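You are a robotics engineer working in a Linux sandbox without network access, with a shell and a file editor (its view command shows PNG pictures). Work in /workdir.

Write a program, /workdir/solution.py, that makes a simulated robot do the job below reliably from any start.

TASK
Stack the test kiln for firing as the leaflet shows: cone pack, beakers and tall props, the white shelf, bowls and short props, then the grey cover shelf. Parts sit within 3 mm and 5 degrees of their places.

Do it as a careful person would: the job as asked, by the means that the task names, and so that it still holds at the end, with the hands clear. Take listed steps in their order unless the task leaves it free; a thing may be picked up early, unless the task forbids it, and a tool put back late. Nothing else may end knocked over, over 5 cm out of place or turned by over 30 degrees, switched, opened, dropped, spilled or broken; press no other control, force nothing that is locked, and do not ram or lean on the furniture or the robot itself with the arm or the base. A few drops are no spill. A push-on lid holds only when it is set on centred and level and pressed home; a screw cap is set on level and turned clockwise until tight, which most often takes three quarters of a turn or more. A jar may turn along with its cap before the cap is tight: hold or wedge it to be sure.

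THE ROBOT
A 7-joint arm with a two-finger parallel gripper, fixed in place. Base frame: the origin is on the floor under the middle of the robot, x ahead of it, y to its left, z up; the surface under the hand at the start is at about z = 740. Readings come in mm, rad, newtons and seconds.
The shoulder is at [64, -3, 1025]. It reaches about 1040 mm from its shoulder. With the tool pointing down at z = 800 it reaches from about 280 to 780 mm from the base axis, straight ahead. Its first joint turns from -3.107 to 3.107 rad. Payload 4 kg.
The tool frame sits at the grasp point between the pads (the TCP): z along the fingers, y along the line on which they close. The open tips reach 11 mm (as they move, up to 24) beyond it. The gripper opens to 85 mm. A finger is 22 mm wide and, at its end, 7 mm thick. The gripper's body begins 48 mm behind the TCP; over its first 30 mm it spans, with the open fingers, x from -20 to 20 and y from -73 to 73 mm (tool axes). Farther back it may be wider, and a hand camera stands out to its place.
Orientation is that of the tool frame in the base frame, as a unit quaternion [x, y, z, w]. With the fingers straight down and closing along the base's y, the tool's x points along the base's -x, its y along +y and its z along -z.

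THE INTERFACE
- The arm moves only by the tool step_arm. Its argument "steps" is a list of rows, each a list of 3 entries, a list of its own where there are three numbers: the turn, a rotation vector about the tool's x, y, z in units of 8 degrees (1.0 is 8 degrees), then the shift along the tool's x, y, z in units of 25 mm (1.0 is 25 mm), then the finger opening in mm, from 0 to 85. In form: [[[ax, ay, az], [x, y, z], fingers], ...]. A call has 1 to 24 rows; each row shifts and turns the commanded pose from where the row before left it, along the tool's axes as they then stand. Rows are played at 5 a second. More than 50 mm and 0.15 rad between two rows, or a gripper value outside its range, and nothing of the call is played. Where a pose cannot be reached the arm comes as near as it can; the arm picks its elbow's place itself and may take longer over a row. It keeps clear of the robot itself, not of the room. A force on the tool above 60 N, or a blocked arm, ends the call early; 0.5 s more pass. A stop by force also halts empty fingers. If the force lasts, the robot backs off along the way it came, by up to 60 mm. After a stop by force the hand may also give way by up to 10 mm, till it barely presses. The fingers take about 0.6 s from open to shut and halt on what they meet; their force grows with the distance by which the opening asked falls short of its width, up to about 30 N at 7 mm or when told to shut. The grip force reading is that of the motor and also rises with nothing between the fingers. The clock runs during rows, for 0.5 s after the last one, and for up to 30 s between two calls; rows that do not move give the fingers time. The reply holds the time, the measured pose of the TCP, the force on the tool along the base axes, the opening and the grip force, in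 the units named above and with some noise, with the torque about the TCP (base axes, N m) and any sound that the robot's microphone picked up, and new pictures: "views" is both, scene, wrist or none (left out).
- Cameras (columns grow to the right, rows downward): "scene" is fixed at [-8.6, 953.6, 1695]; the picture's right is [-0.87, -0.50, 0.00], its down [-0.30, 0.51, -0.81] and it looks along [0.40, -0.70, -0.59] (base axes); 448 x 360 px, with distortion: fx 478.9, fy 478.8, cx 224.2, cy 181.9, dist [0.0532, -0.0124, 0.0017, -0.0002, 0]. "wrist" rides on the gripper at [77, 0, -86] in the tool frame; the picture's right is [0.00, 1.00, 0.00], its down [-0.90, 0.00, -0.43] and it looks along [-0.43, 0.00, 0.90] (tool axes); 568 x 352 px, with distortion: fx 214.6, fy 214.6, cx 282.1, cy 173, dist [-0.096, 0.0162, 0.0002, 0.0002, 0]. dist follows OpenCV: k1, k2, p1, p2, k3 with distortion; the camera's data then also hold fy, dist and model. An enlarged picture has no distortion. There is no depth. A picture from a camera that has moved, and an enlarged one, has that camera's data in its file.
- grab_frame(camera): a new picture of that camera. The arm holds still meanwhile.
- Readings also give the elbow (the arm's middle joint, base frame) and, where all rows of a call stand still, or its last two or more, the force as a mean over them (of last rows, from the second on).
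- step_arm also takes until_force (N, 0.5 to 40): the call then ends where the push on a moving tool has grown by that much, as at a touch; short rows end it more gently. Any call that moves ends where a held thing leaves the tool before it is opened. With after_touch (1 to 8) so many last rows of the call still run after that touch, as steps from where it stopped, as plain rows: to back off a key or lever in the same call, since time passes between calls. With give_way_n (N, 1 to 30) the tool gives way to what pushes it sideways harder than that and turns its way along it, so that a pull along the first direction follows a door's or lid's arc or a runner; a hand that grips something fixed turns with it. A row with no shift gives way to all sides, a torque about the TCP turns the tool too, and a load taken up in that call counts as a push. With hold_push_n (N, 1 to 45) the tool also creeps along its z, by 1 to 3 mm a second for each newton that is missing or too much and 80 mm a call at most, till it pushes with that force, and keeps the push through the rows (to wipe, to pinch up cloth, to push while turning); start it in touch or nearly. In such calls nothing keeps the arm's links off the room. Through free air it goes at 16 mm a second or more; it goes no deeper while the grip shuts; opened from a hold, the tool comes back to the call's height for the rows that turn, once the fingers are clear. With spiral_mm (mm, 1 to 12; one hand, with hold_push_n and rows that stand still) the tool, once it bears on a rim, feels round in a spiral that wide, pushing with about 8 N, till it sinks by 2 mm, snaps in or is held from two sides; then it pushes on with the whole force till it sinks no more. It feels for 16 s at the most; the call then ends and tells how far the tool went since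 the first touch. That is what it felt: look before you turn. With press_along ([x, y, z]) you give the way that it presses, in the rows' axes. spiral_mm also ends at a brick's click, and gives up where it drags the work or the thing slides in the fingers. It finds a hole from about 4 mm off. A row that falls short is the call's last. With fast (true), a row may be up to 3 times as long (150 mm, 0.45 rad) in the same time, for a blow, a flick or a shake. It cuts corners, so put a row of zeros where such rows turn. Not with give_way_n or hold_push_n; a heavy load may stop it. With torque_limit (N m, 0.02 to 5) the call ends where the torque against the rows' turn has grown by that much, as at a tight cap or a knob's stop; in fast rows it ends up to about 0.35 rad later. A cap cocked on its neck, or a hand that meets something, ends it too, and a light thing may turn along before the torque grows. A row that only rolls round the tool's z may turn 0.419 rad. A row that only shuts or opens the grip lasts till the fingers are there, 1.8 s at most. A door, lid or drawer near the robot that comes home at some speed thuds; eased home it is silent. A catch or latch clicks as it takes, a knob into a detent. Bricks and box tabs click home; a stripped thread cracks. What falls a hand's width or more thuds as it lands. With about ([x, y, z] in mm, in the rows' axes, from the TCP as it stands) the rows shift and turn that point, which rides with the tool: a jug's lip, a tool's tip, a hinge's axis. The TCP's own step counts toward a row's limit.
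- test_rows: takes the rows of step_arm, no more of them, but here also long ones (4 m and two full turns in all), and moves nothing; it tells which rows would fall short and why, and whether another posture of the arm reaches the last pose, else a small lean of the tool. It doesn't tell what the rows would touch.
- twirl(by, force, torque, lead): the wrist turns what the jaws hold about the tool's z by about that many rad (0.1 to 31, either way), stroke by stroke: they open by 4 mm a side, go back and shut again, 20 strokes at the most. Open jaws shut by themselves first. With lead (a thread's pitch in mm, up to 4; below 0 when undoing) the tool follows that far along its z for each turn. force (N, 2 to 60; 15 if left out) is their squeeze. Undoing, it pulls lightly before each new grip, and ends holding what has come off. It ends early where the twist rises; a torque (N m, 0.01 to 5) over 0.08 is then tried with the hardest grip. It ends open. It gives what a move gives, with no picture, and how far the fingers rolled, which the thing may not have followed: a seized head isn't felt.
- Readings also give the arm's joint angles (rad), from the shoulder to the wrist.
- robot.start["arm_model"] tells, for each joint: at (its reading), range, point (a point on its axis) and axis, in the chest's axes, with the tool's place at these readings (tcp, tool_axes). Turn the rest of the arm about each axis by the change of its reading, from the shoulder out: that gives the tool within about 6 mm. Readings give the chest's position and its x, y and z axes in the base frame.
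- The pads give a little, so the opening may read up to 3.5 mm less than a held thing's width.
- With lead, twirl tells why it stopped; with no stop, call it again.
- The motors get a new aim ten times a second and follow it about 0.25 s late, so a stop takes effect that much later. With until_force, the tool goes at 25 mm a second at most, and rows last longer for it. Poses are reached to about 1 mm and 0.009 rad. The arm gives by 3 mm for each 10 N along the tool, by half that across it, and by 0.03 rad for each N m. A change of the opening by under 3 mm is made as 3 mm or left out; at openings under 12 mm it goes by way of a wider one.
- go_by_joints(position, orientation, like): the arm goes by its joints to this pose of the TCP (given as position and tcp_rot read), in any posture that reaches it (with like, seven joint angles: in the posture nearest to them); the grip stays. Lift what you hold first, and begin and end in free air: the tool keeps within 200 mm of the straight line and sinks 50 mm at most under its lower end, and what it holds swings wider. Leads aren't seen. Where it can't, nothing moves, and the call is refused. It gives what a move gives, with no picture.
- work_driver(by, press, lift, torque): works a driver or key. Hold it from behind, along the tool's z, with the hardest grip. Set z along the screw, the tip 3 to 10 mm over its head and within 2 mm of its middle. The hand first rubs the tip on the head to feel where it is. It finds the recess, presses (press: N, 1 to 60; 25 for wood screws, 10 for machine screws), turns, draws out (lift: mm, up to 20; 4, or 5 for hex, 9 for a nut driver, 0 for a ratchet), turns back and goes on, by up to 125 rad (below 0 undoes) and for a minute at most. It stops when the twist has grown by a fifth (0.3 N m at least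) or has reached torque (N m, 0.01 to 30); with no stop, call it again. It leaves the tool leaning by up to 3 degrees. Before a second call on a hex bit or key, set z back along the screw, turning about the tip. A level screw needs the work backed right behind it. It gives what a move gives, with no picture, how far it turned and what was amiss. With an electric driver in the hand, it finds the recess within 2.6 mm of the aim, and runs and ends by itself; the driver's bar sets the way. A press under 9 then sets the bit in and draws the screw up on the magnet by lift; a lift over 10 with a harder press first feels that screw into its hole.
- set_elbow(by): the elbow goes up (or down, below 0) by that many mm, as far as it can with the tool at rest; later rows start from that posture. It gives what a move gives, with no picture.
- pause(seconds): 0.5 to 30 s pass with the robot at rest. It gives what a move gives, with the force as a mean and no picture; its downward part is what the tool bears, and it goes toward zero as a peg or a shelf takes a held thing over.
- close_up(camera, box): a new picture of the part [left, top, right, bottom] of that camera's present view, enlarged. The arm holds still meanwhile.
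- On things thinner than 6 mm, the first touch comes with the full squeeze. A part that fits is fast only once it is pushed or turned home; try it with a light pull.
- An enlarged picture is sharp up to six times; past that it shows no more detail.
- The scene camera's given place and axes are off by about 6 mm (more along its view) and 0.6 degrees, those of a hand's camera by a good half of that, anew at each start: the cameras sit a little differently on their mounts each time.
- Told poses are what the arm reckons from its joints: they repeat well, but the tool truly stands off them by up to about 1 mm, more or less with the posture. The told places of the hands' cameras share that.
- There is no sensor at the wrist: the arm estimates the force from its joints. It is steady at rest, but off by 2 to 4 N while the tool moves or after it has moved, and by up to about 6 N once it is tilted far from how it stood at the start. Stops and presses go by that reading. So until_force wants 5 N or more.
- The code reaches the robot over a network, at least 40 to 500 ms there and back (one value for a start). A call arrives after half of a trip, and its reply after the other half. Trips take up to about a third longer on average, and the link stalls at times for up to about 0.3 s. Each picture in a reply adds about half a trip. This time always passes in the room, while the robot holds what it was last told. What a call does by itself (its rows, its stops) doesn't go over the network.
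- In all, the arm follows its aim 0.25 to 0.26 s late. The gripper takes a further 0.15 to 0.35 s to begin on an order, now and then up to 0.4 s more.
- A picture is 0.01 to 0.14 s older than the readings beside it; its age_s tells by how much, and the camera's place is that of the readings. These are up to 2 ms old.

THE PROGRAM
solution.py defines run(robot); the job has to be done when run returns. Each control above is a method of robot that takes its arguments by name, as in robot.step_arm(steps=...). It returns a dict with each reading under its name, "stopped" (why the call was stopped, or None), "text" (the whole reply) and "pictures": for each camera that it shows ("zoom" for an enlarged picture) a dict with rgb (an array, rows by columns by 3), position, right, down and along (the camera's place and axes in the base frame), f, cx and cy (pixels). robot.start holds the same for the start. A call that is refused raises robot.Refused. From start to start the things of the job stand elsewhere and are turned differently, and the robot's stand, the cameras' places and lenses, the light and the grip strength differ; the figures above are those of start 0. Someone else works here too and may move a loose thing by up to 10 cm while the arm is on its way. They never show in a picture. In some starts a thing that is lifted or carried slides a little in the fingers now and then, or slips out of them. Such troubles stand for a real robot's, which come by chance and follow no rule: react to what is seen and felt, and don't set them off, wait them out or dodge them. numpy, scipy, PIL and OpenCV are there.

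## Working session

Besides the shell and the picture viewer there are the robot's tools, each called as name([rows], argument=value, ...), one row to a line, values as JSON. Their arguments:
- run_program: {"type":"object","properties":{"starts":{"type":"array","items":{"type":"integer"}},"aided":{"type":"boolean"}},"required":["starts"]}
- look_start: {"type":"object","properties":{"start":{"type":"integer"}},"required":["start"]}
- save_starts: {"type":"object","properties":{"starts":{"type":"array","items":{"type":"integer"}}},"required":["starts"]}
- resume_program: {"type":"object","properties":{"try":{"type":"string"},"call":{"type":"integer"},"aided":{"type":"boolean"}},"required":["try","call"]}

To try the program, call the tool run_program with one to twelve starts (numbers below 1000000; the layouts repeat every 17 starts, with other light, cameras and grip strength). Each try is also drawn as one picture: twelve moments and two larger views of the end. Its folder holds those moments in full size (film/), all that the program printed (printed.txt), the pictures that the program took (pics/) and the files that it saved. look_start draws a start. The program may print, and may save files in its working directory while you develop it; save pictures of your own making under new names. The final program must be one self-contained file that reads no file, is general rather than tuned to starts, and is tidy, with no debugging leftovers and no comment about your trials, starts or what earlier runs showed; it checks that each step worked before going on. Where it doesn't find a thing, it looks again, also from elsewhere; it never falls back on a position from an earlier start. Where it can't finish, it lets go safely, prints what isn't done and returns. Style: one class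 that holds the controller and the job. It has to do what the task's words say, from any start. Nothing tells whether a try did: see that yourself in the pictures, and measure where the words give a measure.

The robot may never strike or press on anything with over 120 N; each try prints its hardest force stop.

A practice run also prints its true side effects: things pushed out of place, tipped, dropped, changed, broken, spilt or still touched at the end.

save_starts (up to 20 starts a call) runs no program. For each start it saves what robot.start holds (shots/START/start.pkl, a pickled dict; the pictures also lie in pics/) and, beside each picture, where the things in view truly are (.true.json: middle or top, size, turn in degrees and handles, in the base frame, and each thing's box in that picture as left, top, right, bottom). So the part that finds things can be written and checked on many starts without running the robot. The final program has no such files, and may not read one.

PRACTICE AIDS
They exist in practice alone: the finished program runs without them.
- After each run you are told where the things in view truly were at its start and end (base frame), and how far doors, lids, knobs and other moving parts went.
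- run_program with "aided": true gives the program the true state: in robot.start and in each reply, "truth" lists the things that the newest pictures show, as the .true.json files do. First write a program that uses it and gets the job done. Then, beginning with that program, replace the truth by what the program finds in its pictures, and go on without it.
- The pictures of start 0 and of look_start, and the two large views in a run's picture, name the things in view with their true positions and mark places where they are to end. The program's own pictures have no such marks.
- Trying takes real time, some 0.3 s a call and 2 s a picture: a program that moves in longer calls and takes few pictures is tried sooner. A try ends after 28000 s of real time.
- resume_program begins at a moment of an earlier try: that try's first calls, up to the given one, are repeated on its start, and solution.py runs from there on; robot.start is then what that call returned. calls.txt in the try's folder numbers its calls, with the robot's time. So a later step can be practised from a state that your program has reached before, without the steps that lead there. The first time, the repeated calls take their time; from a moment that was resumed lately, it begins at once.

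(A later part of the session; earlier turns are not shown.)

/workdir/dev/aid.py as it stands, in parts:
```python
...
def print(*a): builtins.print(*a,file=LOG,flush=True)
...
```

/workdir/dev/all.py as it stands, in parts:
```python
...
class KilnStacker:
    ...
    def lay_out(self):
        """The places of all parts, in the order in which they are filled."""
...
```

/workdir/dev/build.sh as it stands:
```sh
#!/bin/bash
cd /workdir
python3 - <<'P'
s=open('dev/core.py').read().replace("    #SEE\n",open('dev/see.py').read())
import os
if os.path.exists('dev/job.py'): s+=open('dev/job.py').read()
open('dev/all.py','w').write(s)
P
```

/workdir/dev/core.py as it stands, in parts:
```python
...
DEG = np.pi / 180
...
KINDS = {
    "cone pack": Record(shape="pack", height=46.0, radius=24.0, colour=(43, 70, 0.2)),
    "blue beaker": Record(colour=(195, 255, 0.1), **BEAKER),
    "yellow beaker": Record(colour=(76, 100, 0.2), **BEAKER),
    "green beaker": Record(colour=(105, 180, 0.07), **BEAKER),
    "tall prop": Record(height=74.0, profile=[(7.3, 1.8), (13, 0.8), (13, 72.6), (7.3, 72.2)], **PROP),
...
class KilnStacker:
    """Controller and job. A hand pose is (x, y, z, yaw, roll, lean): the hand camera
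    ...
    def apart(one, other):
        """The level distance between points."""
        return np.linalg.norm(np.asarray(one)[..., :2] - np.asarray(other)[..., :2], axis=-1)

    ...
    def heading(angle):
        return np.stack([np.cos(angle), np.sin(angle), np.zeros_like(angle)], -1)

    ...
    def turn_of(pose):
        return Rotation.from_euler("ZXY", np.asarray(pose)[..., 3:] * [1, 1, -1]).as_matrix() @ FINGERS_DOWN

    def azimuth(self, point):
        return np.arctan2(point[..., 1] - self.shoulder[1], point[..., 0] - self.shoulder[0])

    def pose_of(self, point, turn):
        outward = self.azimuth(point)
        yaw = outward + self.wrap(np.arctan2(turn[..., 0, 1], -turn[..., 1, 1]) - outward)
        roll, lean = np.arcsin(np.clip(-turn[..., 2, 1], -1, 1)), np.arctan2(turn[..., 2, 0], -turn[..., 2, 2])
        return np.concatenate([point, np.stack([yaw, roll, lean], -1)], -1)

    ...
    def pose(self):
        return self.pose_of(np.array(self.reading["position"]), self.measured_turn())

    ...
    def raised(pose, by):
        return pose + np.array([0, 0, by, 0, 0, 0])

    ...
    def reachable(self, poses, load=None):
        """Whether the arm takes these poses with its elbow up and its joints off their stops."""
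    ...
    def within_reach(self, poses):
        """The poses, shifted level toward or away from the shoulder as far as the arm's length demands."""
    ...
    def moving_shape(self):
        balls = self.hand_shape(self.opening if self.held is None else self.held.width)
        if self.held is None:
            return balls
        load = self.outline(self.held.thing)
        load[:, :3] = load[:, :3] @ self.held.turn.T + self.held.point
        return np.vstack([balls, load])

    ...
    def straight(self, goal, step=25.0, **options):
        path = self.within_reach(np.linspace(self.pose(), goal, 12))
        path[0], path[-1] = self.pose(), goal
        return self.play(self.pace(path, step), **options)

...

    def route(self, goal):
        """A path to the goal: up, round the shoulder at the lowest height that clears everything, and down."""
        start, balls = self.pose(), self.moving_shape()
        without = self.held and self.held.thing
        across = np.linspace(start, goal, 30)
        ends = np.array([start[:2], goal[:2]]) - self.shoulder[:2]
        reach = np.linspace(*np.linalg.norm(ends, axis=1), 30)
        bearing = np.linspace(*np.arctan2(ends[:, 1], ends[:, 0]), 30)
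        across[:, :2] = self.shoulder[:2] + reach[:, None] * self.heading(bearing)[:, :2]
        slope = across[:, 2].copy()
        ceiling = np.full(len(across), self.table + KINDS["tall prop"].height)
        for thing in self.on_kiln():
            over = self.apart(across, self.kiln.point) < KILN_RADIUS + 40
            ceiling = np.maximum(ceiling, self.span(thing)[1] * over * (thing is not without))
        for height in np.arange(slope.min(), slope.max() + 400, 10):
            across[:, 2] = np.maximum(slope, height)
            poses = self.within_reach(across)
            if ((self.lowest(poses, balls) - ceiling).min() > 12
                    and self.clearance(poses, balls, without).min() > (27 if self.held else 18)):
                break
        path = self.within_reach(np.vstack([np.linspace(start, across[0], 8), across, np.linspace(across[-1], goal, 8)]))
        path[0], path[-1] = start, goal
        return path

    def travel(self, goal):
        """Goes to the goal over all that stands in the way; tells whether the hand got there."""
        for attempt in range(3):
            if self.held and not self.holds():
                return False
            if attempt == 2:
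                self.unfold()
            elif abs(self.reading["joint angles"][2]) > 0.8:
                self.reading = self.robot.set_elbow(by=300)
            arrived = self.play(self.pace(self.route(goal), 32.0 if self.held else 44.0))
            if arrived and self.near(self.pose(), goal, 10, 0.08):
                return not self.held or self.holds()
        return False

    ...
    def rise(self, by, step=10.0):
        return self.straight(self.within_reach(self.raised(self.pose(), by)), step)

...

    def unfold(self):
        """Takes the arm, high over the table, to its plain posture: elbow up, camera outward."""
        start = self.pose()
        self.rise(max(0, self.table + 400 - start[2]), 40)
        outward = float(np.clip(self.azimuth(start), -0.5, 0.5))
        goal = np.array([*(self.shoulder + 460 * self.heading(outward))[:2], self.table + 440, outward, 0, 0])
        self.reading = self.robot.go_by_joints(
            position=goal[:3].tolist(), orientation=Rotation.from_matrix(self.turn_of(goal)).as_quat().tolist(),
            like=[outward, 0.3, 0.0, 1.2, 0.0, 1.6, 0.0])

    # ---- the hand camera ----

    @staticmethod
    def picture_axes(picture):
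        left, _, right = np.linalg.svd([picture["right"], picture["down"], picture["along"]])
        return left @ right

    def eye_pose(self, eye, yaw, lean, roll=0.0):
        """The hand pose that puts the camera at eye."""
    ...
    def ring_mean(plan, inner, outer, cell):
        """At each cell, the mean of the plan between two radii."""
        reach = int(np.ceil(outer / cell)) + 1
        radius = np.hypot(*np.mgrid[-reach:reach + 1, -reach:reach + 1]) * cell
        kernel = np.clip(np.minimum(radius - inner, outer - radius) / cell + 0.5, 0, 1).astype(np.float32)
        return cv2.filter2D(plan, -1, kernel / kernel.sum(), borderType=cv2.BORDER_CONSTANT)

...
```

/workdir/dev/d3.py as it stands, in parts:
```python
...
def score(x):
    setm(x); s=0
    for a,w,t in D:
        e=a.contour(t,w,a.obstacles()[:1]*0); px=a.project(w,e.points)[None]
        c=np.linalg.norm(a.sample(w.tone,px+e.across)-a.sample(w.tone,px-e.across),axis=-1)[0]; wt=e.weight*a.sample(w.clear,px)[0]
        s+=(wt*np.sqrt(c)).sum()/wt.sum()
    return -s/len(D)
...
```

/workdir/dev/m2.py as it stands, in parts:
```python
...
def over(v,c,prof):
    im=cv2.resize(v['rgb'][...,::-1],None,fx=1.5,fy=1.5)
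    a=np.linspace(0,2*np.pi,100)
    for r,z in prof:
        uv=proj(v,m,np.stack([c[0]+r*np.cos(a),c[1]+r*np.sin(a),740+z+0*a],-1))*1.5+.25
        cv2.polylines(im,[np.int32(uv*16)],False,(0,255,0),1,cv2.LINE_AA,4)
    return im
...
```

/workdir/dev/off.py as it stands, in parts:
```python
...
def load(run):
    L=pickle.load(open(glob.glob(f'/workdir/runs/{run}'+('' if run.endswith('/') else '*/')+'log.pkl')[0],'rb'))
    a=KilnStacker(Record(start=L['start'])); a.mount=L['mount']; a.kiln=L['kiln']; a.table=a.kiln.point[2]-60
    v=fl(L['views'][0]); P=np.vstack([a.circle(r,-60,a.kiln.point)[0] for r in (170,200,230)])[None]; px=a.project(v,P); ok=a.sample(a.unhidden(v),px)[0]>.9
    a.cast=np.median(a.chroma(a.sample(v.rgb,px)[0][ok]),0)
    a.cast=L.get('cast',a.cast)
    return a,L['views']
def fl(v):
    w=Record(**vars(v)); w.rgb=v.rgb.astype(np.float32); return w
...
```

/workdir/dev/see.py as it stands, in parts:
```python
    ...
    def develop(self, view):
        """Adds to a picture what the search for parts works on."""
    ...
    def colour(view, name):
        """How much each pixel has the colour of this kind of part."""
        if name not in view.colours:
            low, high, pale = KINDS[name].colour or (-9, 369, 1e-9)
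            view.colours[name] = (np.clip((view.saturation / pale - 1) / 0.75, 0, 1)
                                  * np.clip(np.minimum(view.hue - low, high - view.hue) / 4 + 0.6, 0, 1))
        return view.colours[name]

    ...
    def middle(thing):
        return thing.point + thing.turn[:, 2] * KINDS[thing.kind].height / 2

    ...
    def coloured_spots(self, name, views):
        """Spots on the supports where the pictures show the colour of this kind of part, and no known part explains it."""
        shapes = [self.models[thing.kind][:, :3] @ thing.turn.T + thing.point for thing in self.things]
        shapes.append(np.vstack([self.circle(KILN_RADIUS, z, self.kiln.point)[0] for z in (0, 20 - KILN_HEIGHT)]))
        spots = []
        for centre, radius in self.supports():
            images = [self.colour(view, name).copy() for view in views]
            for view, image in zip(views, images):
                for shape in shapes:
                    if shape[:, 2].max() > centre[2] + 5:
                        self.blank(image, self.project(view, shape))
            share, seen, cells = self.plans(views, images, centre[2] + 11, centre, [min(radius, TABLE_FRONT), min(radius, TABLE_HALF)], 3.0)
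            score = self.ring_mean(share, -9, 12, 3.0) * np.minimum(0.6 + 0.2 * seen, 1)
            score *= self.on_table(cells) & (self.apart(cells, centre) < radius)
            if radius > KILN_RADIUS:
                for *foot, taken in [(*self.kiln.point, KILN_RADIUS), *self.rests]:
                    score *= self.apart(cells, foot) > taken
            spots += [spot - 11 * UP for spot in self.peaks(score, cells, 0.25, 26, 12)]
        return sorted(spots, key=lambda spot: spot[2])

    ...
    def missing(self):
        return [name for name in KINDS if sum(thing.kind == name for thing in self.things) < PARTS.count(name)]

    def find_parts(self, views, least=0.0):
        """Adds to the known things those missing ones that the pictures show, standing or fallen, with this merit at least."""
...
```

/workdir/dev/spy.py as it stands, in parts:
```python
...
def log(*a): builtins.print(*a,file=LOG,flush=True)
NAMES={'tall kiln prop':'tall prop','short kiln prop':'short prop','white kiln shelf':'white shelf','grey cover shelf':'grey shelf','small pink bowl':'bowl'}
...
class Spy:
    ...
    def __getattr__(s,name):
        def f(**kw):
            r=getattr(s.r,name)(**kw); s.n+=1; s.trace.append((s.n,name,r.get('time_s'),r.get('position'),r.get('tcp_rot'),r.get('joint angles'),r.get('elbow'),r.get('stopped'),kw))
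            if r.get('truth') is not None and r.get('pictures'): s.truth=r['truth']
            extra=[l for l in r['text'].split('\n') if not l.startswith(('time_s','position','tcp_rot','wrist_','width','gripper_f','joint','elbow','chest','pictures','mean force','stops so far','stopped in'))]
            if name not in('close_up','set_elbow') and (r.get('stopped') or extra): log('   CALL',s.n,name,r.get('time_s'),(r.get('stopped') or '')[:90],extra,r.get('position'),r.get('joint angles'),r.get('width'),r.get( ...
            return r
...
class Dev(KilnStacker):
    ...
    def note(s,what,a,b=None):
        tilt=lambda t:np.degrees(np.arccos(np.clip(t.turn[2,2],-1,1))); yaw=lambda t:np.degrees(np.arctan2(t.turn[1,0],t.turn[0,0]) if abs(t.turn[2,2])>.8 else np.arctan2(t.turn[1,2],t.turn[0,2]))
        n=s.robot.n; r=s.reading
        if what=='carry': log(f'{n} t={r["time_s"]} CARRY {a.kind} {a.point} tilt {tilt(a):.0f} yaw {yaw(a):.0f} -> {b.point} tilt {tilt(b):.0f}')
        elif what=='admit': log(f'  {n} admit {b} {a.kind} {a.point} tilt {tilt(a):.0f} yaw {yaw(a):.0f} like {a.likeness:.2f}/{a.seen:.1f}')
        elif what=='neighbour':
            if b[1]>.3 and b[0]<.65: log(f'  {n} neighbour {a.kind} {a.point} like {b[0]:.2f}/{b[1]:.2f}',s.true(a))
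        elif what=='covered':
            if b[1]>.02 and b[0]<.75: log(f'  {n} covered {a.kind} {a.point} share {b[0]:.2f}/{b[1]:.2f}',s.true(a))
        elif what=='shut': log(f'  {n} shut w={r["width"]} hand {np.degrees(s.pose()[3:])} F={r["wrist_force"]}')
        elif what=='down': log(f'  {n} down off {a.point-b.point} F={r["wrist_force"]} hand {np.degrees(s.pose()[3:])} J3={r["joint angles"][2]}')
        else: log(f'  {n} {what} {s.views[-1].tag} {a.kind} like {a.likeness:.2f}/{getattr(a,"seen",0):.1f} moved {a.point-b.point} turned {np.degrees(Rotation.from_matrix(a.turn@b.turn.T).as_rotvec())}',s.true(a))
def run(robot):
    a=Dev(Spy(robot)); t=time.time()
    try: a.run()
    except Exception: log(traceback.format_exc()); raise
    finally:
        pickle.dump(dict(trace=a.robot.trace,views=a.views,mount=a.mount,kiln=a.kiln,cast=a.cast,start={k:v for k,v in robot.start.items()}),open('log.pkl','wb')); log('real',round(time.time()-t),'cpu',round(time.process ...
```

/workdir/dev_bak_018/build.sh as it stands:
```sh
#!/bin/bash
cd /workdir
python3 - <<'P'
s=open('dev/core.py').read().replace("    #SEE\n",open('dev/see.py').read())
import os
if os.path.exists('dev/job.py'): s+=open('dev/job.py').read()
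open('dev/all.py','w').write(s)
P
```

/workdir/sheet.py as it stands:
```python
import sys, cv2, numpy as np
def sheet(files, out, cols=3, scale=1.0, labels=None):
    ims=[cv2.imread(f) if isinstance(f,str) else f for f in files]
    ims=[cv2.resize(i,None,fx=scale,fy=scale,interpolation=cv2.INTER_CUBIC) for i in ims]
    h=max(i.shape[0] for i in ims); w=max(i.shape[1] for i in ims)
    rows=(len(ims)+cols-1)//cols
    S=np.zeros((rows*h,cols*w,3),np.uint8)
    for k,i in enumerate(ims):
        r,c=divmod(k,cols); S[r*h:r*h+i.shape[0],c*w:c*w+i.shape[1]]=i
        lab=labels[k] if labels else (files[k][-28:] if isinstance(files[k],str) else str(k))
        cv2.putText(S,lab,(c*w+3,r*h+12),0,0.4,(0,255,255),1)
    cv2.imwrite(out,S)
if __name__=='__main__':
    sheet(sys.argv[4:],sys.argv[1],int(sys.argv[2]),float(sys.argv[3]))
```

```bash
cd /workdir; python3 - <<'E'
s=open('dev/core.py').read()
old=s[s.index('    def unfold(self):'):s.index('    # ---- the hand camera ----')]
new='''    def unfold(self):
        """Takes the arm, high over the table, to its plain posture: elbow up, wrist bent down, camera outward."""
        outward = float(np.clip(self.azimuth(self.pose()), -0.5, 0.5))
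        self.rise(max(0, self.table + 400 - self.pose()[2]), 40)
        for reach, height, lean in ((460, 440, 0), (570, 400, 50), (570, 410, 45), (480, 500, 25)):
            goal = np.array([*(self.shoulder + reach * self.heading(outward))[:2], self.table + height, outward, 0, lean * DEG])
            try:
                self.reading = self.robot.go_by_joints(
                    position=goal[:3].tolist(), orientation=Rotation.from_matrix(self.turn_of(goal)).as_quat().tolist(),
                    like=[outward, 0.3, 0.0, 1.2, 0.0, 1.6, 0.0])
                return
            except self.robot.Refused:
                self.straight(goal, until_force=20)

'''
s=s.replace(old,new)
s=s.replace('''            if attempt == 2:
                self.unfold()
            elif abs(self.reading["joint angles"][2]) > 0.8:''','''            joints = self.reading["joint angles"]
            if attempt == 2 or (joints[5] < -0.5 and not self.held):
                self.unfold()
            elif abs(joints[2]) > 0.8:''')
old=s[s.index('    def route(self, goal):'):s.index('        slope = across[:, 2].copy()')]
new='''    def sweep(self, start, goal):
        """Poses round the shoulder from start to goal. They lean less on the way where the wrist would else flip over."""
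        across = np.linspace(start, goal, 30)
        reach = np.linspace(self.apart(start, self.shoulder), self.apart(goal, self.shoulder), 30)
        bearing = np.linspace(self.azimuth(start), self.azimuth(goal), 30)
        across[:, :2] = self.shoulder[:2] + reach[:, None] * self.heading(bearing)[:, :2]
        between, margin = across[1:-1], np.array([0, 0, 0, 0, 0, 8 * DEG])
        for _ in range(20):
            between[~self.reachable(self.within_reach(between + margin)) & (between[:, 5] > 0)] -= margin / 3
        self.note('sweep', across, np.linspace(start, goal, 30)) #DEV
        return across

    def route(self, goal):
        """A path to the goal: up, round the shoulder at the lowest height that clears everything, and down."""
        start, balls = self.pose(), self.moving_shape()
        without = self.held and self.held.thing
        across = self.sweep(start, goal)
'''
s=s.replace(old,new)
open('dev/core.py','w').write(s)
s=open('dev/spy.py').read()
s=s.replace("        elif what=='neighbour':","""        elif what=='sweep':
            d=np.degrees(b[:,5]-a[:,5])
            if d.max()>6: log(f'  {n} sweep {s.held and s.held.thing.kind} lean cut {d.max():.0f} at {np.flatnonzero(d>1)[[0,-1]]} from {a[0,:3]} {np.degrees(a[0,3:])} to {a[-1,:3]} {np.degrees(a[-1,3:])}')
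        elif what=='neighbour':""")
s=s.replace("            if name not in('close_up','set_elbow') and","            if name=='go_by_joints' and s.n>2 or name=='step_arm' and r['joint angles'][5]<-.5: log('   POSTURE',s.n,name,r['joint angles'])\n            if name not in('close_up','set_elbow') and")
open('dev/spy.py','w').write(s)
s=open('dev/see.py').read()
s=s.replace('''        """Spots on the supports where the pictures show the colour of this kind of part, and no known part explains it."""''','''        """Spots on the supports where the colour of this kind of part stands out, and no known part explains it."""''')
s=s.replace("images = [self.colour(view, name).copy() for view in views]","images = [self.colour(view, name) * np.minimum(view.saturation / (4 * KINDS[name].colour[2]), 2) for view in views]")
s=s.replace("score = self.ring_mean(share, -9, 12, 3.0) * np.minimum(0.6 + 0.2 * seen, 1)","score = (self.ring_mean(share, -9, 12, 3.0) - self.ring_mean(share, 45, 60, 3.0)) * np.minimum(0.6 + 0.2 * seen, 1)")
open('dev/see.py','w').write(s)
E
dev/build.sh
cat > dev/g8.py <<'E'
exec(open('/workdir/dev/off.py').read())
from multiprocessing import Pool
def one(run):
    a,V=load(run); a.lay_out(); I=[i for i,v in enumerate(V) if v.tag=='survey']; out=[]
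    for k in range(0,min(len(I)-5,18),6):
        S=V[I[k]:I[k]+6]
        if any(v.tag!='survey' for v in S) or not S[0].truth: continue
        T={}
        for v in S:
            for t in v.truth: T[NAMES.get(t['name'],t['name']),tuple(np.round(t['centre'][:2],-1))]=t
        a.things=[Record(kind=t.kind,point=t.point,turn=t.turn,place=None) for t in (S[0].things if k else [t for t in V[I[k]+6].things if 'shelf' in t.kind])]; a.rests=S[0].rests
        S=[a.develop(fl(v)) for v in S]; o=[]; rec=[]
        def peaks(score,cells,least,apart,count):
            sp=KilnStacker.peaks(score,cells,least,apart,count); rec.extend((s,score[np.unravel_index(np.linalg.norm(cells-s,axis=-1).argmin(),score.shape)],i) for i,s in enumerate(sp)); return sp
        a.peaks=peaks
        for name in ('cone pack','blue beaker','yellow beaker','green beaker','tall prop','bowl'):
            W=[t for (n,_),t in T.items() if n in KINDS and KINDS[n].colour==KINDS[name].colour and all(np.linalg.norm(a.middle(x)-t['centre'])>12 for x in a.things)]
            if not W: continue
            rec.clear(); a.coloured_spots(name,S); w=[]
            for t in W:
                c=[(sc,i) for s,sc,i in rec if a.apart(s,t['centre'])<21 and -45<s[2]-t['centre'][2]<15]
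                w.append(max(c) if c else (0,99))
            o.append(f"{name[:4]} n{len(rec)} {min(x[0] for x in w):.2f}#{max(x[1] for x in w)}")
        out.append(f"{run[:-1]} {S[0].n} "+' | '.join(o))
    return '\n'.join(out)
with Pool(2) as p: print('\n'.join(p.map(one,[d.split('/')[-2]+'/' for d in sorted(glob.glob(f'/workdir/runs/{sys.argv[1]}*/')) if glob.glob(d+'log.pkl')])))
E
export OMP_NUM_THREADS=1; time python3 dev/g8.py '0[12][0678]_start[3-7]' | cut -c1-150
```

```text
016_start34 20 cone n17 1.00#0 | blue n9 1.45#0 | yell n12 1.64#0 | gree n8 1.77#0 | tall n20 1.00#5 | bowl n14 1.28#2
016_start35 20 cone n20 0.92#0 | blue n9 1.63#0 | yell n8 1.73#0 | gree n7 1.53#0 | tall n18 0.93#6 | bowl n14 1.22#2
016_start36 20 cone n23 1.06#0 | blue n8 1.76#0 | yell n12 1.69#0 | gree n9 0.96#0 | tall n25 1.22#5 | bowl n13 1.35#3
016_start37 20 cone n20 1.25#0 | blue n7 1.51#0 | yell n12 1.73#0 | gree n8 1.81#0 | tall n21 0.90#5 | bowl n13 1.23#2
016_start38 20 cone n17 0.90#0 | blue n6 1.66#0 | yell n11 1.71#0 | gree n7 1.79#0 | tall n18 1.02#5 | bowl n13 1.13#4
016_start39 20 cone n19 1.00#0 | blue n7 1.41#0 | yell n10 1.33#1 | gree n7 1.70#0 | tall n20 0.77#7 | bowl n13 1.26#2
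016_start40 20 cone n17 0.80#0 | blue n15 1.59#0 | yell n8 1.55#0 | gree n9 1.82#0 | tall n18 0.92#6 | bowl n13 1.15#3
016_start41 20 cone n16 0.42#1 | blue n11 1.80#0 | yell n12 1.76#0 | gree n7 1.75#0 | tall n23 0.83#6 | bowl n13 1.38#2
016_start42 20 cone n21 0.90#0 | blue n12 1.55#0 | yell n10 1.77#0 | gree n7 1.84#0 | tall n18 0.97#6 | bowl n13 1.37#2
016_start43 20 cone n19 0.92#0 | blue n10 1.44#0 | yell n9 1.64#0 | gree n7 1.79#0 | tall n23 0.82#6 | bowl n15 1.22#2
016_start44 20 cone n19 0.71#0 | blue n6 1.40#0 | yell n11 1.47#0 | gree n6 1.54#0 | tall n19 0.80#6 | bowl n12 0.99#2
016_start45 20 cone n20 0.89#0 | blue n11 1.73#0 | yell n12 1.75#0 | gree n6 1.70#0 | tall n22 1.08#5 | bowl n15 1.29#2
017_start46 20 cone n17 1.01#0 | blue n8 1.56#0 | yell n12 1.68#0 | gree n7 1.68#0 | tall n21 1.11#5 | bowl n16 1.20#3
017_start46 118 tall n14 0.49#1
017_start47 20 cone n20 0.99#0 | blue n7 1.67#0 | yell n11 1.40#0 | gree n8 1.78#0 | tall n20 0.61#8 | bowl n13 1.19#3
017_start47 185 bowl n12 1.35#0
017_start48 20 cone n20 1.06#0 | blue n7 1.54#0 | yell n11 1.72#0 | gree n6 1.64#0 | tall n20 0.88#5 | bowl n13 1.27#2
017_start48 88 yell n6 1.10#0
017_start49 20 cone n21 1.11#0 | blue n8 1.52#0 | yell n12 1.68#0 | gree n7 1.78#0 | tall n24 0.59#8 | bowl n14 1.47#2
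017_start49 62 cone n10 0.84#0
017_start49 173 cone n11 0.83#0
017_start50 20 cone n20 0.93#0 | blue n16 1.65#0 | yell n8 1.59#0 | gree n7 1.61#0 | tall n20 0.90#6 | bowl n13 1.07#3
017_start50 144 tall n10 0.47#1
017_start51 20 cone n23 1.02#0 | blue n5 1.33#0 | yell n12 1.68#0 | gree n8 1.79#0 | tall n24 1.01#5 | bowl n15 1.28#2
017_start51 202 tall n18 0.67#7 | bowl n8 0.98#0
017_start52 20 cone n20 0.85#0 | blue n11 1.66#0 | yell n6 1.74#0 | gree n6 1.63#0 | tall n19 0.92#6 | bowl n15 1.22#2
017_start52 92 gree n5 1.30#0
017_start53 20 cone n19 0.92#0 | blue n7 1.54#0 | yell n9 1.43#0 | gree n6 0.84#0 | tall n19 0.84#6 | bowl n14 1.23#2
017_start53 105 tall n11 0.87#0
017_start53 238 tall n17 0.93#0
017_start54 20 cone n17 1.14#0 | blue n10 1.70#0 | yell n11 1.60#0 | gree n8 1.75#0 | tall n19 0.86#6 | bowl n15 1.21#2
017_start54 92 gree n7 1.22#1
017_start55 20 cone n15 0.84#0 | blue n14 1.75#0 | yell n7 1.73#0 | gree n6 1.77#0 | tall n16 0.91#5 | bowl n13 1.11#3
017_start55 209 bowl n2 0.00#99
017_start56 20 cone n21 1.04#1 | blue n6 1.46#0 | yell n12 1.31#2 | gree n7 1.74#0 | tall n25 0.92#5 | bowl n14 1.25#2
017_start56 63 cone n12 1.07#0
017_start57 20 cone n19 0.95#0 | blue n7 1.40#0 | yell n10 1.61#0 | gree n8 1.75#0 | tall n19 0.93#6 | bowl n13 1.39#2
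017_start57 210 tall n15 0.83#1
018_start49 20 cone n22 1.12#0 | blue n8 1.51#0 | yell n12 1.68#0 | gree n6 1.79#0 | tall n25 0.59#8 | bowl n14 1.47#2
018_start52 20 cone n20 0.84#0 | blue n13 1.66#0 | yell n7 1.74#0 | gree n7 1.61#0 | tall n19 0.92#6 | bowl n15 1.22#2
018_start56 20 cone n21 1.03#1 | blue n6 1.45#0 | yell n12 1.30#2 | gree n7 1.74#0 | tall n25 0.90#5 | bowl n13 1.25#2
018_start56 65 cone n12 0.00#99
018_start58 20 cone n19 0.36#4 | blue n6 1.58#0 | yell n11 1.62#0 | gree n7 1.70#0 | tall n22 0.61#9 | bowl n13 1.28#2
018_start58 106 gree n8 1.46#0
018_start59 20 cone n18 0.74#0 | blue n7 1.38#0 | yell n8 1.55#0 | gree n6 1.62#0 | tall n19 0.71#7 | bowl n13 0.94#5
018_start59 118 tall n10 0.60#0
018_start60 20 cone n16 0.88#0 | blue n10 1.57#0 | yell n10 1.69#0 | gree n7 1.81#0 | tall n18 0.88#6 | bowl n15 1.20#2
018_start60 197 bowl n4 0.90#0
018_start61 20 cone n20 0.73#0 | blue n6 1.60#0 | yell n11 1.52#0 | gree n5 1.65#0 | tall n21 0.85#6 | bowl n13 1.01#2
018_start61 225 tall n14 0.70#2
018_start62 20 cone n19 0.95#0 | blue n6 1.64#0 | yell n10 1.61#0 | gree n6 1.66#0 | tall n26 0.85#7 | bowl n12 1.44#2
018_start62 60 blue n6 1.05#0
018_start62 232 bowl n6 1.39#0
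018_start63 20 cone n19 1.11#0 | blue n7 1.66#0 | yell n12 1.79#0 | gree n6 1.69#0 | tall n22 1.16#5 | bowl n16 1.24#4
018_start63 195 bowl n6 1.20#0
018_start64 20 cone n22 1.01#0 | blue n17 1.77#0 | yell n11 1.55#0 | gree n7 1.81#0 | tall n20 0.76#7 | bowl n13 1.33#4
018_start64 95 yell n7 1.23#0
018_start65 20 cone n19 0.91#0 | blue n12 1.56#0 | yell n8 1.66#0 | gree n7 1.57#0 | tall n20 0.83#6 | bowl n14 1.21#2
018_start65 169 bowl n5 0.88#0
018_start65 200 bowl n5 1.26#0
018_start66 20 cone n20 0.82#0 | blue n7 1.24#0 | yell n10 1.30#0 | gree n6 1.54#0 | tall n20 0.00#99 | bowl n14 1.13#2
018_start66 243 tall n14 0.75#0
020_start67 20 cone n22 1.08#0 | blue n17 1.77#0 | yell n12 1.66#0 | gree n7 1.68#0 | tall n22 1.13#5 | bowl n14 1.30#2
020_start74 20 cone n13 0.99#0 | blue n14 1.67#0 | yell n12 1.68#0 | gree n6 1.79#0 | tall n19 1.17#5 | bowl n14 1.29#2
real	0m39.240s
user	0m53.525s
sys	0m17.371s
```

```bash
cd /workdir; cat > dev/g9.py <<'E'
exec(open('/workdir/dev/off.py').read())
ims=[]
for run,n,name in (('018_start66/',20,'tall prop'),('018_start56/',65,'cone pack')):
    a,V=load(run); i=[i for i,v in enumerate(V) if v.n==n][0]; S=V[i:i+6]
    a.things=[Record(kind=t.kind,point=t.point,turn=t.turn,place=None) for t in (S[0].things if n>20 else [t for t in V[i+6].things if 'shelf' in t.kind])]; a.rests=S[0].rests
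    T={(t['name'],tuple(t['centre']),t['tilt']) for v in S for t in v.truth if name[-4:] in t['name']}; print(T)
    S=[a.develop(fl(v)) for v in S]; print([s.round().tolist() for s in a.coloured_spots(name,S)])
    a.begun=n>20; a.note=lambda w,f,ok: ok and print(w,f.kind,f.point,f.likeness) ; a.find_parts(S); print(a.missing())
    ims+=[v.rgb[...,::-1].astype(np.uint8) for v in S]
sheet(ims,'/workdir/v/a.png',3,0.75,['']*12)
E
python3 dev/g9.py; grep -n 'admit True cone\|DROPPED' runs/018_start56/log.txt
```

```text
{('tall kiln prop', (463.0, 215.0, 777.0), 0), ('short kiln prop', (592.0, -393.0, 765.0), 0), ('tall kiln prop', (412.0, -100.0, 777.0), 0), ('short kiln prop', (584.0, -338.0, 765.0), 0), ('tall kiln prop', (333.0, 27.0, 777.0), 0), ('short kiln prop', (570.0, -488.0, 765.0), 0)}
[[640.0, 268.0, 740.0], [646.0, 295.0, 740.0], [592.0, -392.0, 740.0], [454.0, 232.0, 740.0], [334.0, 25.0, 740.0], [412.0, -101.0, 740.0], [571.0, -488.0, 740.0], [466.0, 208.0, 740.0], [784.0, -803.0, 740.0], [388.0, -29.0, 740.0], [643.0, 241.0, 740.0], [640.0, 322.0, 740.0], [732.0, 154.0, 779.0], [846.0, 88.0, 779.0], [732.0, 22.0, 779.0], [834.0, 64.0, 779.0], [769.0, -408.0, 779.0], [724.0, -183.0, 800.0], [592.0, -111.0, 800.0], [592.0, -249.0, 800.0]]
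admit blue beaker [598.43   3.21 740.48] 0.9642046307046226
admit yellow beaker [642.37 263.53 740.48] 0.949941946403633
admit green beaker [559.89 104.03 740.48] 0.9466726053070724
admit short prop [ 590.79 -393.4   740.48] 0.9794551911455398
admit tall prop [461.86 213.95 740.48] 0.9729563459209377
admit tall prop [331.76  27.15 740.48] 0.960165811691078
admit tall prop [ 410.65 -100.59  740.48] 0.9736640004813292
admit short prop [ 569.38 -488.52  740.48] 0.9783193835921248
admit short prop [ 582.88 -338.62  740.48] 0.9763339333146793
admit bowl [ 792.85 -141.2   740.48] 0.970214780992048
admit bowl [ 617.41 -580.68  740.48] 0.9701893457459065
admit bowl [ 460.36 -248.18  740.48] 0.9494685626647953
admit cone pack [ 336.16 -429.16  740.48] 0.7626729196251341
[]
{('cone pack', (346.0, -457.0, 750.0), 90)}
[[356.0, -437.0, 739.0], [329.0, -440.0, 739.0], [368.0, -461.0, 739.0], [771.0, -5.0, 778.0], [732.0, -26.0, 778.0], [849.0, -14.0, 778.0], [723.0, 58.0, 778.0], [781.0, -558.0, 778.0], [763.0, -579.0, 778.0], [725.0, -279.0, 799.0], [593.0, -348.0, 799.0], [608.0, -207.0, 799.0]]
admit cone pack [ 354.66 -435.87  749.39] 0.9012773603372819
[]
20:  30 admit True cone pack [ 353.3 -478.1  739.5] tilt 0 yaw 108 like 0.80/2.0
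60:   DROPPED cone pack [562.3, -361.7, 876.9]
75:  75 admit True cone pack [ 354.7 -435.8  749.4] tilt 90 yaw -112 like 0.86/1.0
```

```bash
cd /workdir; sed -i 's/self.peaks(score, cells, 0.25, 26, 12)/self.peaks(score, cells, 0.25, 26, 18)/' dev/see.py; dev/build.sh; cat > dev/g10.py <<'E'
exec(open('/workdir/dev/off.py').read())
for run in ('020_start67/','020_start74/'):
    a,V=load(run); L=pickle.load(open('/workdir/runs/'+run+'log.pkl','rb')); P=[]
    for n,name,t,p,q,j,e,st,kw in L['trace']:
        if p is not None and name!='close_up' and n!=43: P.append((n,a.pose_of(np.array(p),Rotation.from_quat(q).as_matrix())))
    a.note=lambda *x:None; t0=time.time()
    for (n,s),(m,g) in zip(P[1:],P[2:]):
        d=np.degrees(np.linspace(s,g,30)[:,5]-a.sweep(s,g)[:,5])
        if d.max()>1: print(run,m,s[:3].round(),np.degrees(s[3:]).round(),g[:3].round(),np.degrees(g[3:]).round(),d.round().astype(int).tolist())
    print((time.time()-t0)/len(P))
E
python3 dev/g10.py
```

```text
020_start67/ 17 [633. 110. 944.] [107.   0.   7.] [562. 106. 883.] [12.  0. 38.] [0, 0, 0, 0, 0, 0, 0, 0, 0, 0, 0, 0, 0, 0, 0, 0, 0, 0, 0, 0, 0, 0, 0, 3, 13, 16, 19, 21, 21, 0]
020_start67/ 19 [562. 106. 883.] [12.  0. 38.] [ 474. -179. 1027.] [ 0.  0. 14.] [0, 21, 21, 19, 19, 16, 16, 13, 13, 11, 11, 8, 8, 5, 3, 3, 0, 0, 0, 0, 0, 0, 0, 0, 0, 0, 0, 0, 0, 0]
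020_start67/ 44 [ 689. -359.  787.] [-110.   -0.   50.] [637.  99. 857.] [90.  0. 50.] [0, 0, 0, 0, 0, 0, 0, 0, 5, 11, 16, 27, 29, 32, 32, 32, 32, 29, 19, 16, 13, 8, 3, 0, 0, 0, 0, 0, 0, 0]
020_start67/ 78 [449. 243. 978.] [43. -0. 14.] [388. 298. 866.] [33. -0. 14.] [0, 0, 0, 0, 0, 0, 0, 0, 0, 0, 0, 0, 0, 0, 0, 0, 0, 0, 0, 0, 0, 0, 0, 3, 3, 3, 3, 3, 3, 0]
020_start67/ 80 [388. 298. 866.] [33. -0. 14.] [388. 298. 866.] [33. -0. 14.] [0, 3, 3, 3, 3, 3, 3, 3, 3, 3, 3, 3, 3, 3, 3, 3, 3, 3, 3, 3, 3, 3, 3, 3, 3, 3, 3, 3, 3, 0]
020_start67/ 81 [388. 298. 866.] [33. -0. 14.] [464. 181. 866.] [33. -0. 14.] [0, 5, 5, 5, 5, 5, 5, 5, 5, 5, 5, 5, 5, 5, 5, 5, 5, 5, 5, 5, 5, 5, 5, 5, 5, 5, 5, 5, 5, 0]
020_start67/ 83 [464. 181. 866.] [33. -0. 14.] [472. 270. 826.] [30. -0. -0.] [0, 5, 3, 3, 3, 3, 3, 3, 0, 0, 0, 0, 0, 0, 0, 0, 0, 0, 0, 0, 0, 0, 0, 0, 0, 0, 0, 0, 0, 0]
0.005335996367714622
020_start74/ 17 [643.  61. 944.] [102.  -0.   8.] [575.  60. 886.] [ 7. -0. 38.] [0, 0, 0, 0, 0, 0, 0, 0, 0, 0, 0, 0, 0, 0, 0, 0, 0, 0, 0, 0, 0, 0, 0, 0, 13, 16, 19, 19, 21, 0]
020_start74/ 19 [575.  60. 886.] [ 7. -0. 38.] [ 477. -231. 1027.] [ 0. -0. 14.] [0, 21, 21, 19, 19, 16, 16, 13, 13, 11, 8, 8, 5, 3, 0, 0, 0, 0, 0, 0, 0, 0, 0, 0, 0, 0, 0, 0, 0, 0]
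020_start74/ 33 [ 548. -148.  860.] [-24.  -0.  14.] [ 491. -274.  860.] [-25.  -0.  14.] [0, 3, 3, 3, 3, 3, 3, 3, 3, 3, 3, 3, 3, 3, 3, 3, 3, 3, 3, 3, 3, 3, 3, 3, 3, 3, 3, 3, 3, 0]
020_start74/ 78 [466.  99. 825.] [10. -0.  5.] [466.  99. 826.] [10. -0.  5.] [0, 3, 3, 3, 3, 3, 3, 3, 3, 3, 3, 3, 3, 3, 3, 3, 3, 3, 3, 3, 3, 3, 3, 3, 3, 3, 3, 3, 3, 0]
020_start74/ 81 [466.  99. 826.] [10. -0.  5.] [465.  98. 792.] [10.  0.  5.] [0, 3, 3, 3, 3, 3, 3, 3, 3, 3, 3, 3, 3, 3, 3, 3, 3, 3, 3, 3, 3, 5, 5, 5, 5, 5, 5, 5, 5, 0]
020_start74/ 82 [465.  98. 792.] [10.  0.  5.] [465.  98. 792.] [10.  0.  5.] [0, 5, 5, 5, 5, 5, 5, 5, 5, 5, 5, 5, 5, 5, 5, 5, 5, 5, 5, 5, 5, 5, 5, 5, 5, 5, 5, 5, 5, 0]
020_start74/ 83 [465.  98. 792.] [10.  0.  5.] [465.  98. 812.] [10.  0.  5.] [0, 5, 5, 5, 5, 5, 5, 5, 5, 5, 5, 5, 5, 5, 5, 5, 3, 3, 3, 3, 3, 3, 3, 3, 3, 3, 3, 3, 3, 0]
020_start74/ 84 [465.  98. 812.] [10.  0.  5.] [673.  14. 882.] [-10.  -0.   5.] [0, 3, 3, 0, 0, 0, 0, 0, 0, 0, 0, 0, 0, 0, 0, 0, 0, 0, 0, 0, 0, 0, 0, 0, 0, 0, 0, 0, 0, 0]
020_start74/ 137 [565. 267. 992.] [  7. -20.  14.] [454.   9. 984.] [ 77. -20.  28.] [0, 0, 0, 0, 0, 0, 0, 0, 0, 0, 0, 0, 0, 0, 0, 3, 3, 3, 3, 0, 0, 0, 0, 0, 0, 0, 0, 0, 0, 0]
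020_start74/ 243 [566. 266. 991.] [  7. -20.  14.] [455.   9. 985.] [ 77. -20.  28.] [0, 0, 0, 0, 0, 0, 0, 0, 0, 0, 0, 0, 0, 0, 0, 3, 3, 3, 3, 0, 0, 0, 0, 0, 0, 0, 0, 0, 0, 0]
020_start74/ 264 [565. 267. 994.] [  7. -20.  14.] [454.   8. 984.] [ 77. -20.  28.] [0, 0, 0, 0, 0, 0, 0, 0, 0, 0, 0, 0, 0, 0, 0, 3, 3, 3, 3, 0, 0, 0, 0, 0, 0, 0, 0, 0, 0, 0]
0.005593181361813517
```

```bash
cd /workdir; python3 - <<'E'
s=open('dev/core.py').read()
old=s[s.index('        between, margin = across[1:-1]'):s.index("        self.note('sweep'")]
new='''        between, lean = across[1:-1], np.eye(6)[5]
        margins = np.outer(8 * DEG * np.sin(np.linspace(0, np.pi, len(between))), lean)
        for _ in range(20):
            probes = self.within_reach(self.raised(between + margins, 40))
            between[~self.reachable(probes) & (between[:, 5] > 0)] -= 3 * DEG * lean
'''
s=s.replace(old,new)
open('dev/core.py','w').write(s)
E
dev/build.sh; python3 dev/g10.py; cat dev/all.py dev/spy.py > solution.py
```

```text
020_start67/ 3 [ 464. -220. 1180.] [-29.  -0.  -0.] [ 533. -110. 1194.] [ 0.  0. 18.] [0, 3, 0, 0, 0, 0, 0, 0, 0, 0, 0, 0, 0, 0, 0, 0, 0, 0, 0, 0, 0, 0, 0, 0, 0, 0, 0, 0, 0, 0]
020_start67/ 17 [633. 110. 944.] [107.   0.   7.] [562. 106. 883.] [12.  0. 38.] [0, 0, 0, 0, 0, 0, 0, 0, 0, 0, 0, 0, 0, 0, 0, 0, 0, 0, 0, 0, 0, 0, 0, 0, 3, 6, 9, 9, 9, 0]
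020_start67/ 19 [562. 106. 883.] [12.  0. 38.] [ 474. -179. 1027.] [ 0.  0. 14.] [0, 12, 9, 9, 9, 9, 9, 6, 6, 6, 3, 3, 3, 0, 0, 0, 0, 0, 0, 0, 0, 0, 0, 0, 0, 0, 0, 0, 0, 0]
020_start67/ 44 [ 689. -359.  787.] [-110.   -0.   50.] [637.  99. 857.] [90.  0. 50.] [0, 0, 0, 0, 0, 0, 0, 0, 0, 6, 12, 15, 27, 30, 30, 30, 30, 27, 15, 12, 9, 0, 0, 0, 0, 0, 0, 0, 0, 0]
0.005485983328385786
020_start74/ 17 [643.  61. 944.] [102.  -0.   8.] [575.  60. 886.] [ 7. -0. 38.] [0, 0, 0, 0, 0, 0, 0, 0, 0, 0, 0, 0, 0, 0, 0, 0, 0, 0, 0, 0, 0, 0, 0, 0, 3, 6, 9, 9, 9, 0]
020_start74/ 19 [575.  60. 886.] [ 7. -0. 38.] [ 477. -231. 1027.] [ 0. -0. 14.] [0, 9, 9, 9, 9, 9, 6, 6, 6, 3, 3, 3, 0, 0, 0, 0, 0, 0, 0, 0, 0, 0, 0, 0, 0, 0, 0, 0, 0, 0]
0.005391404473569971
```

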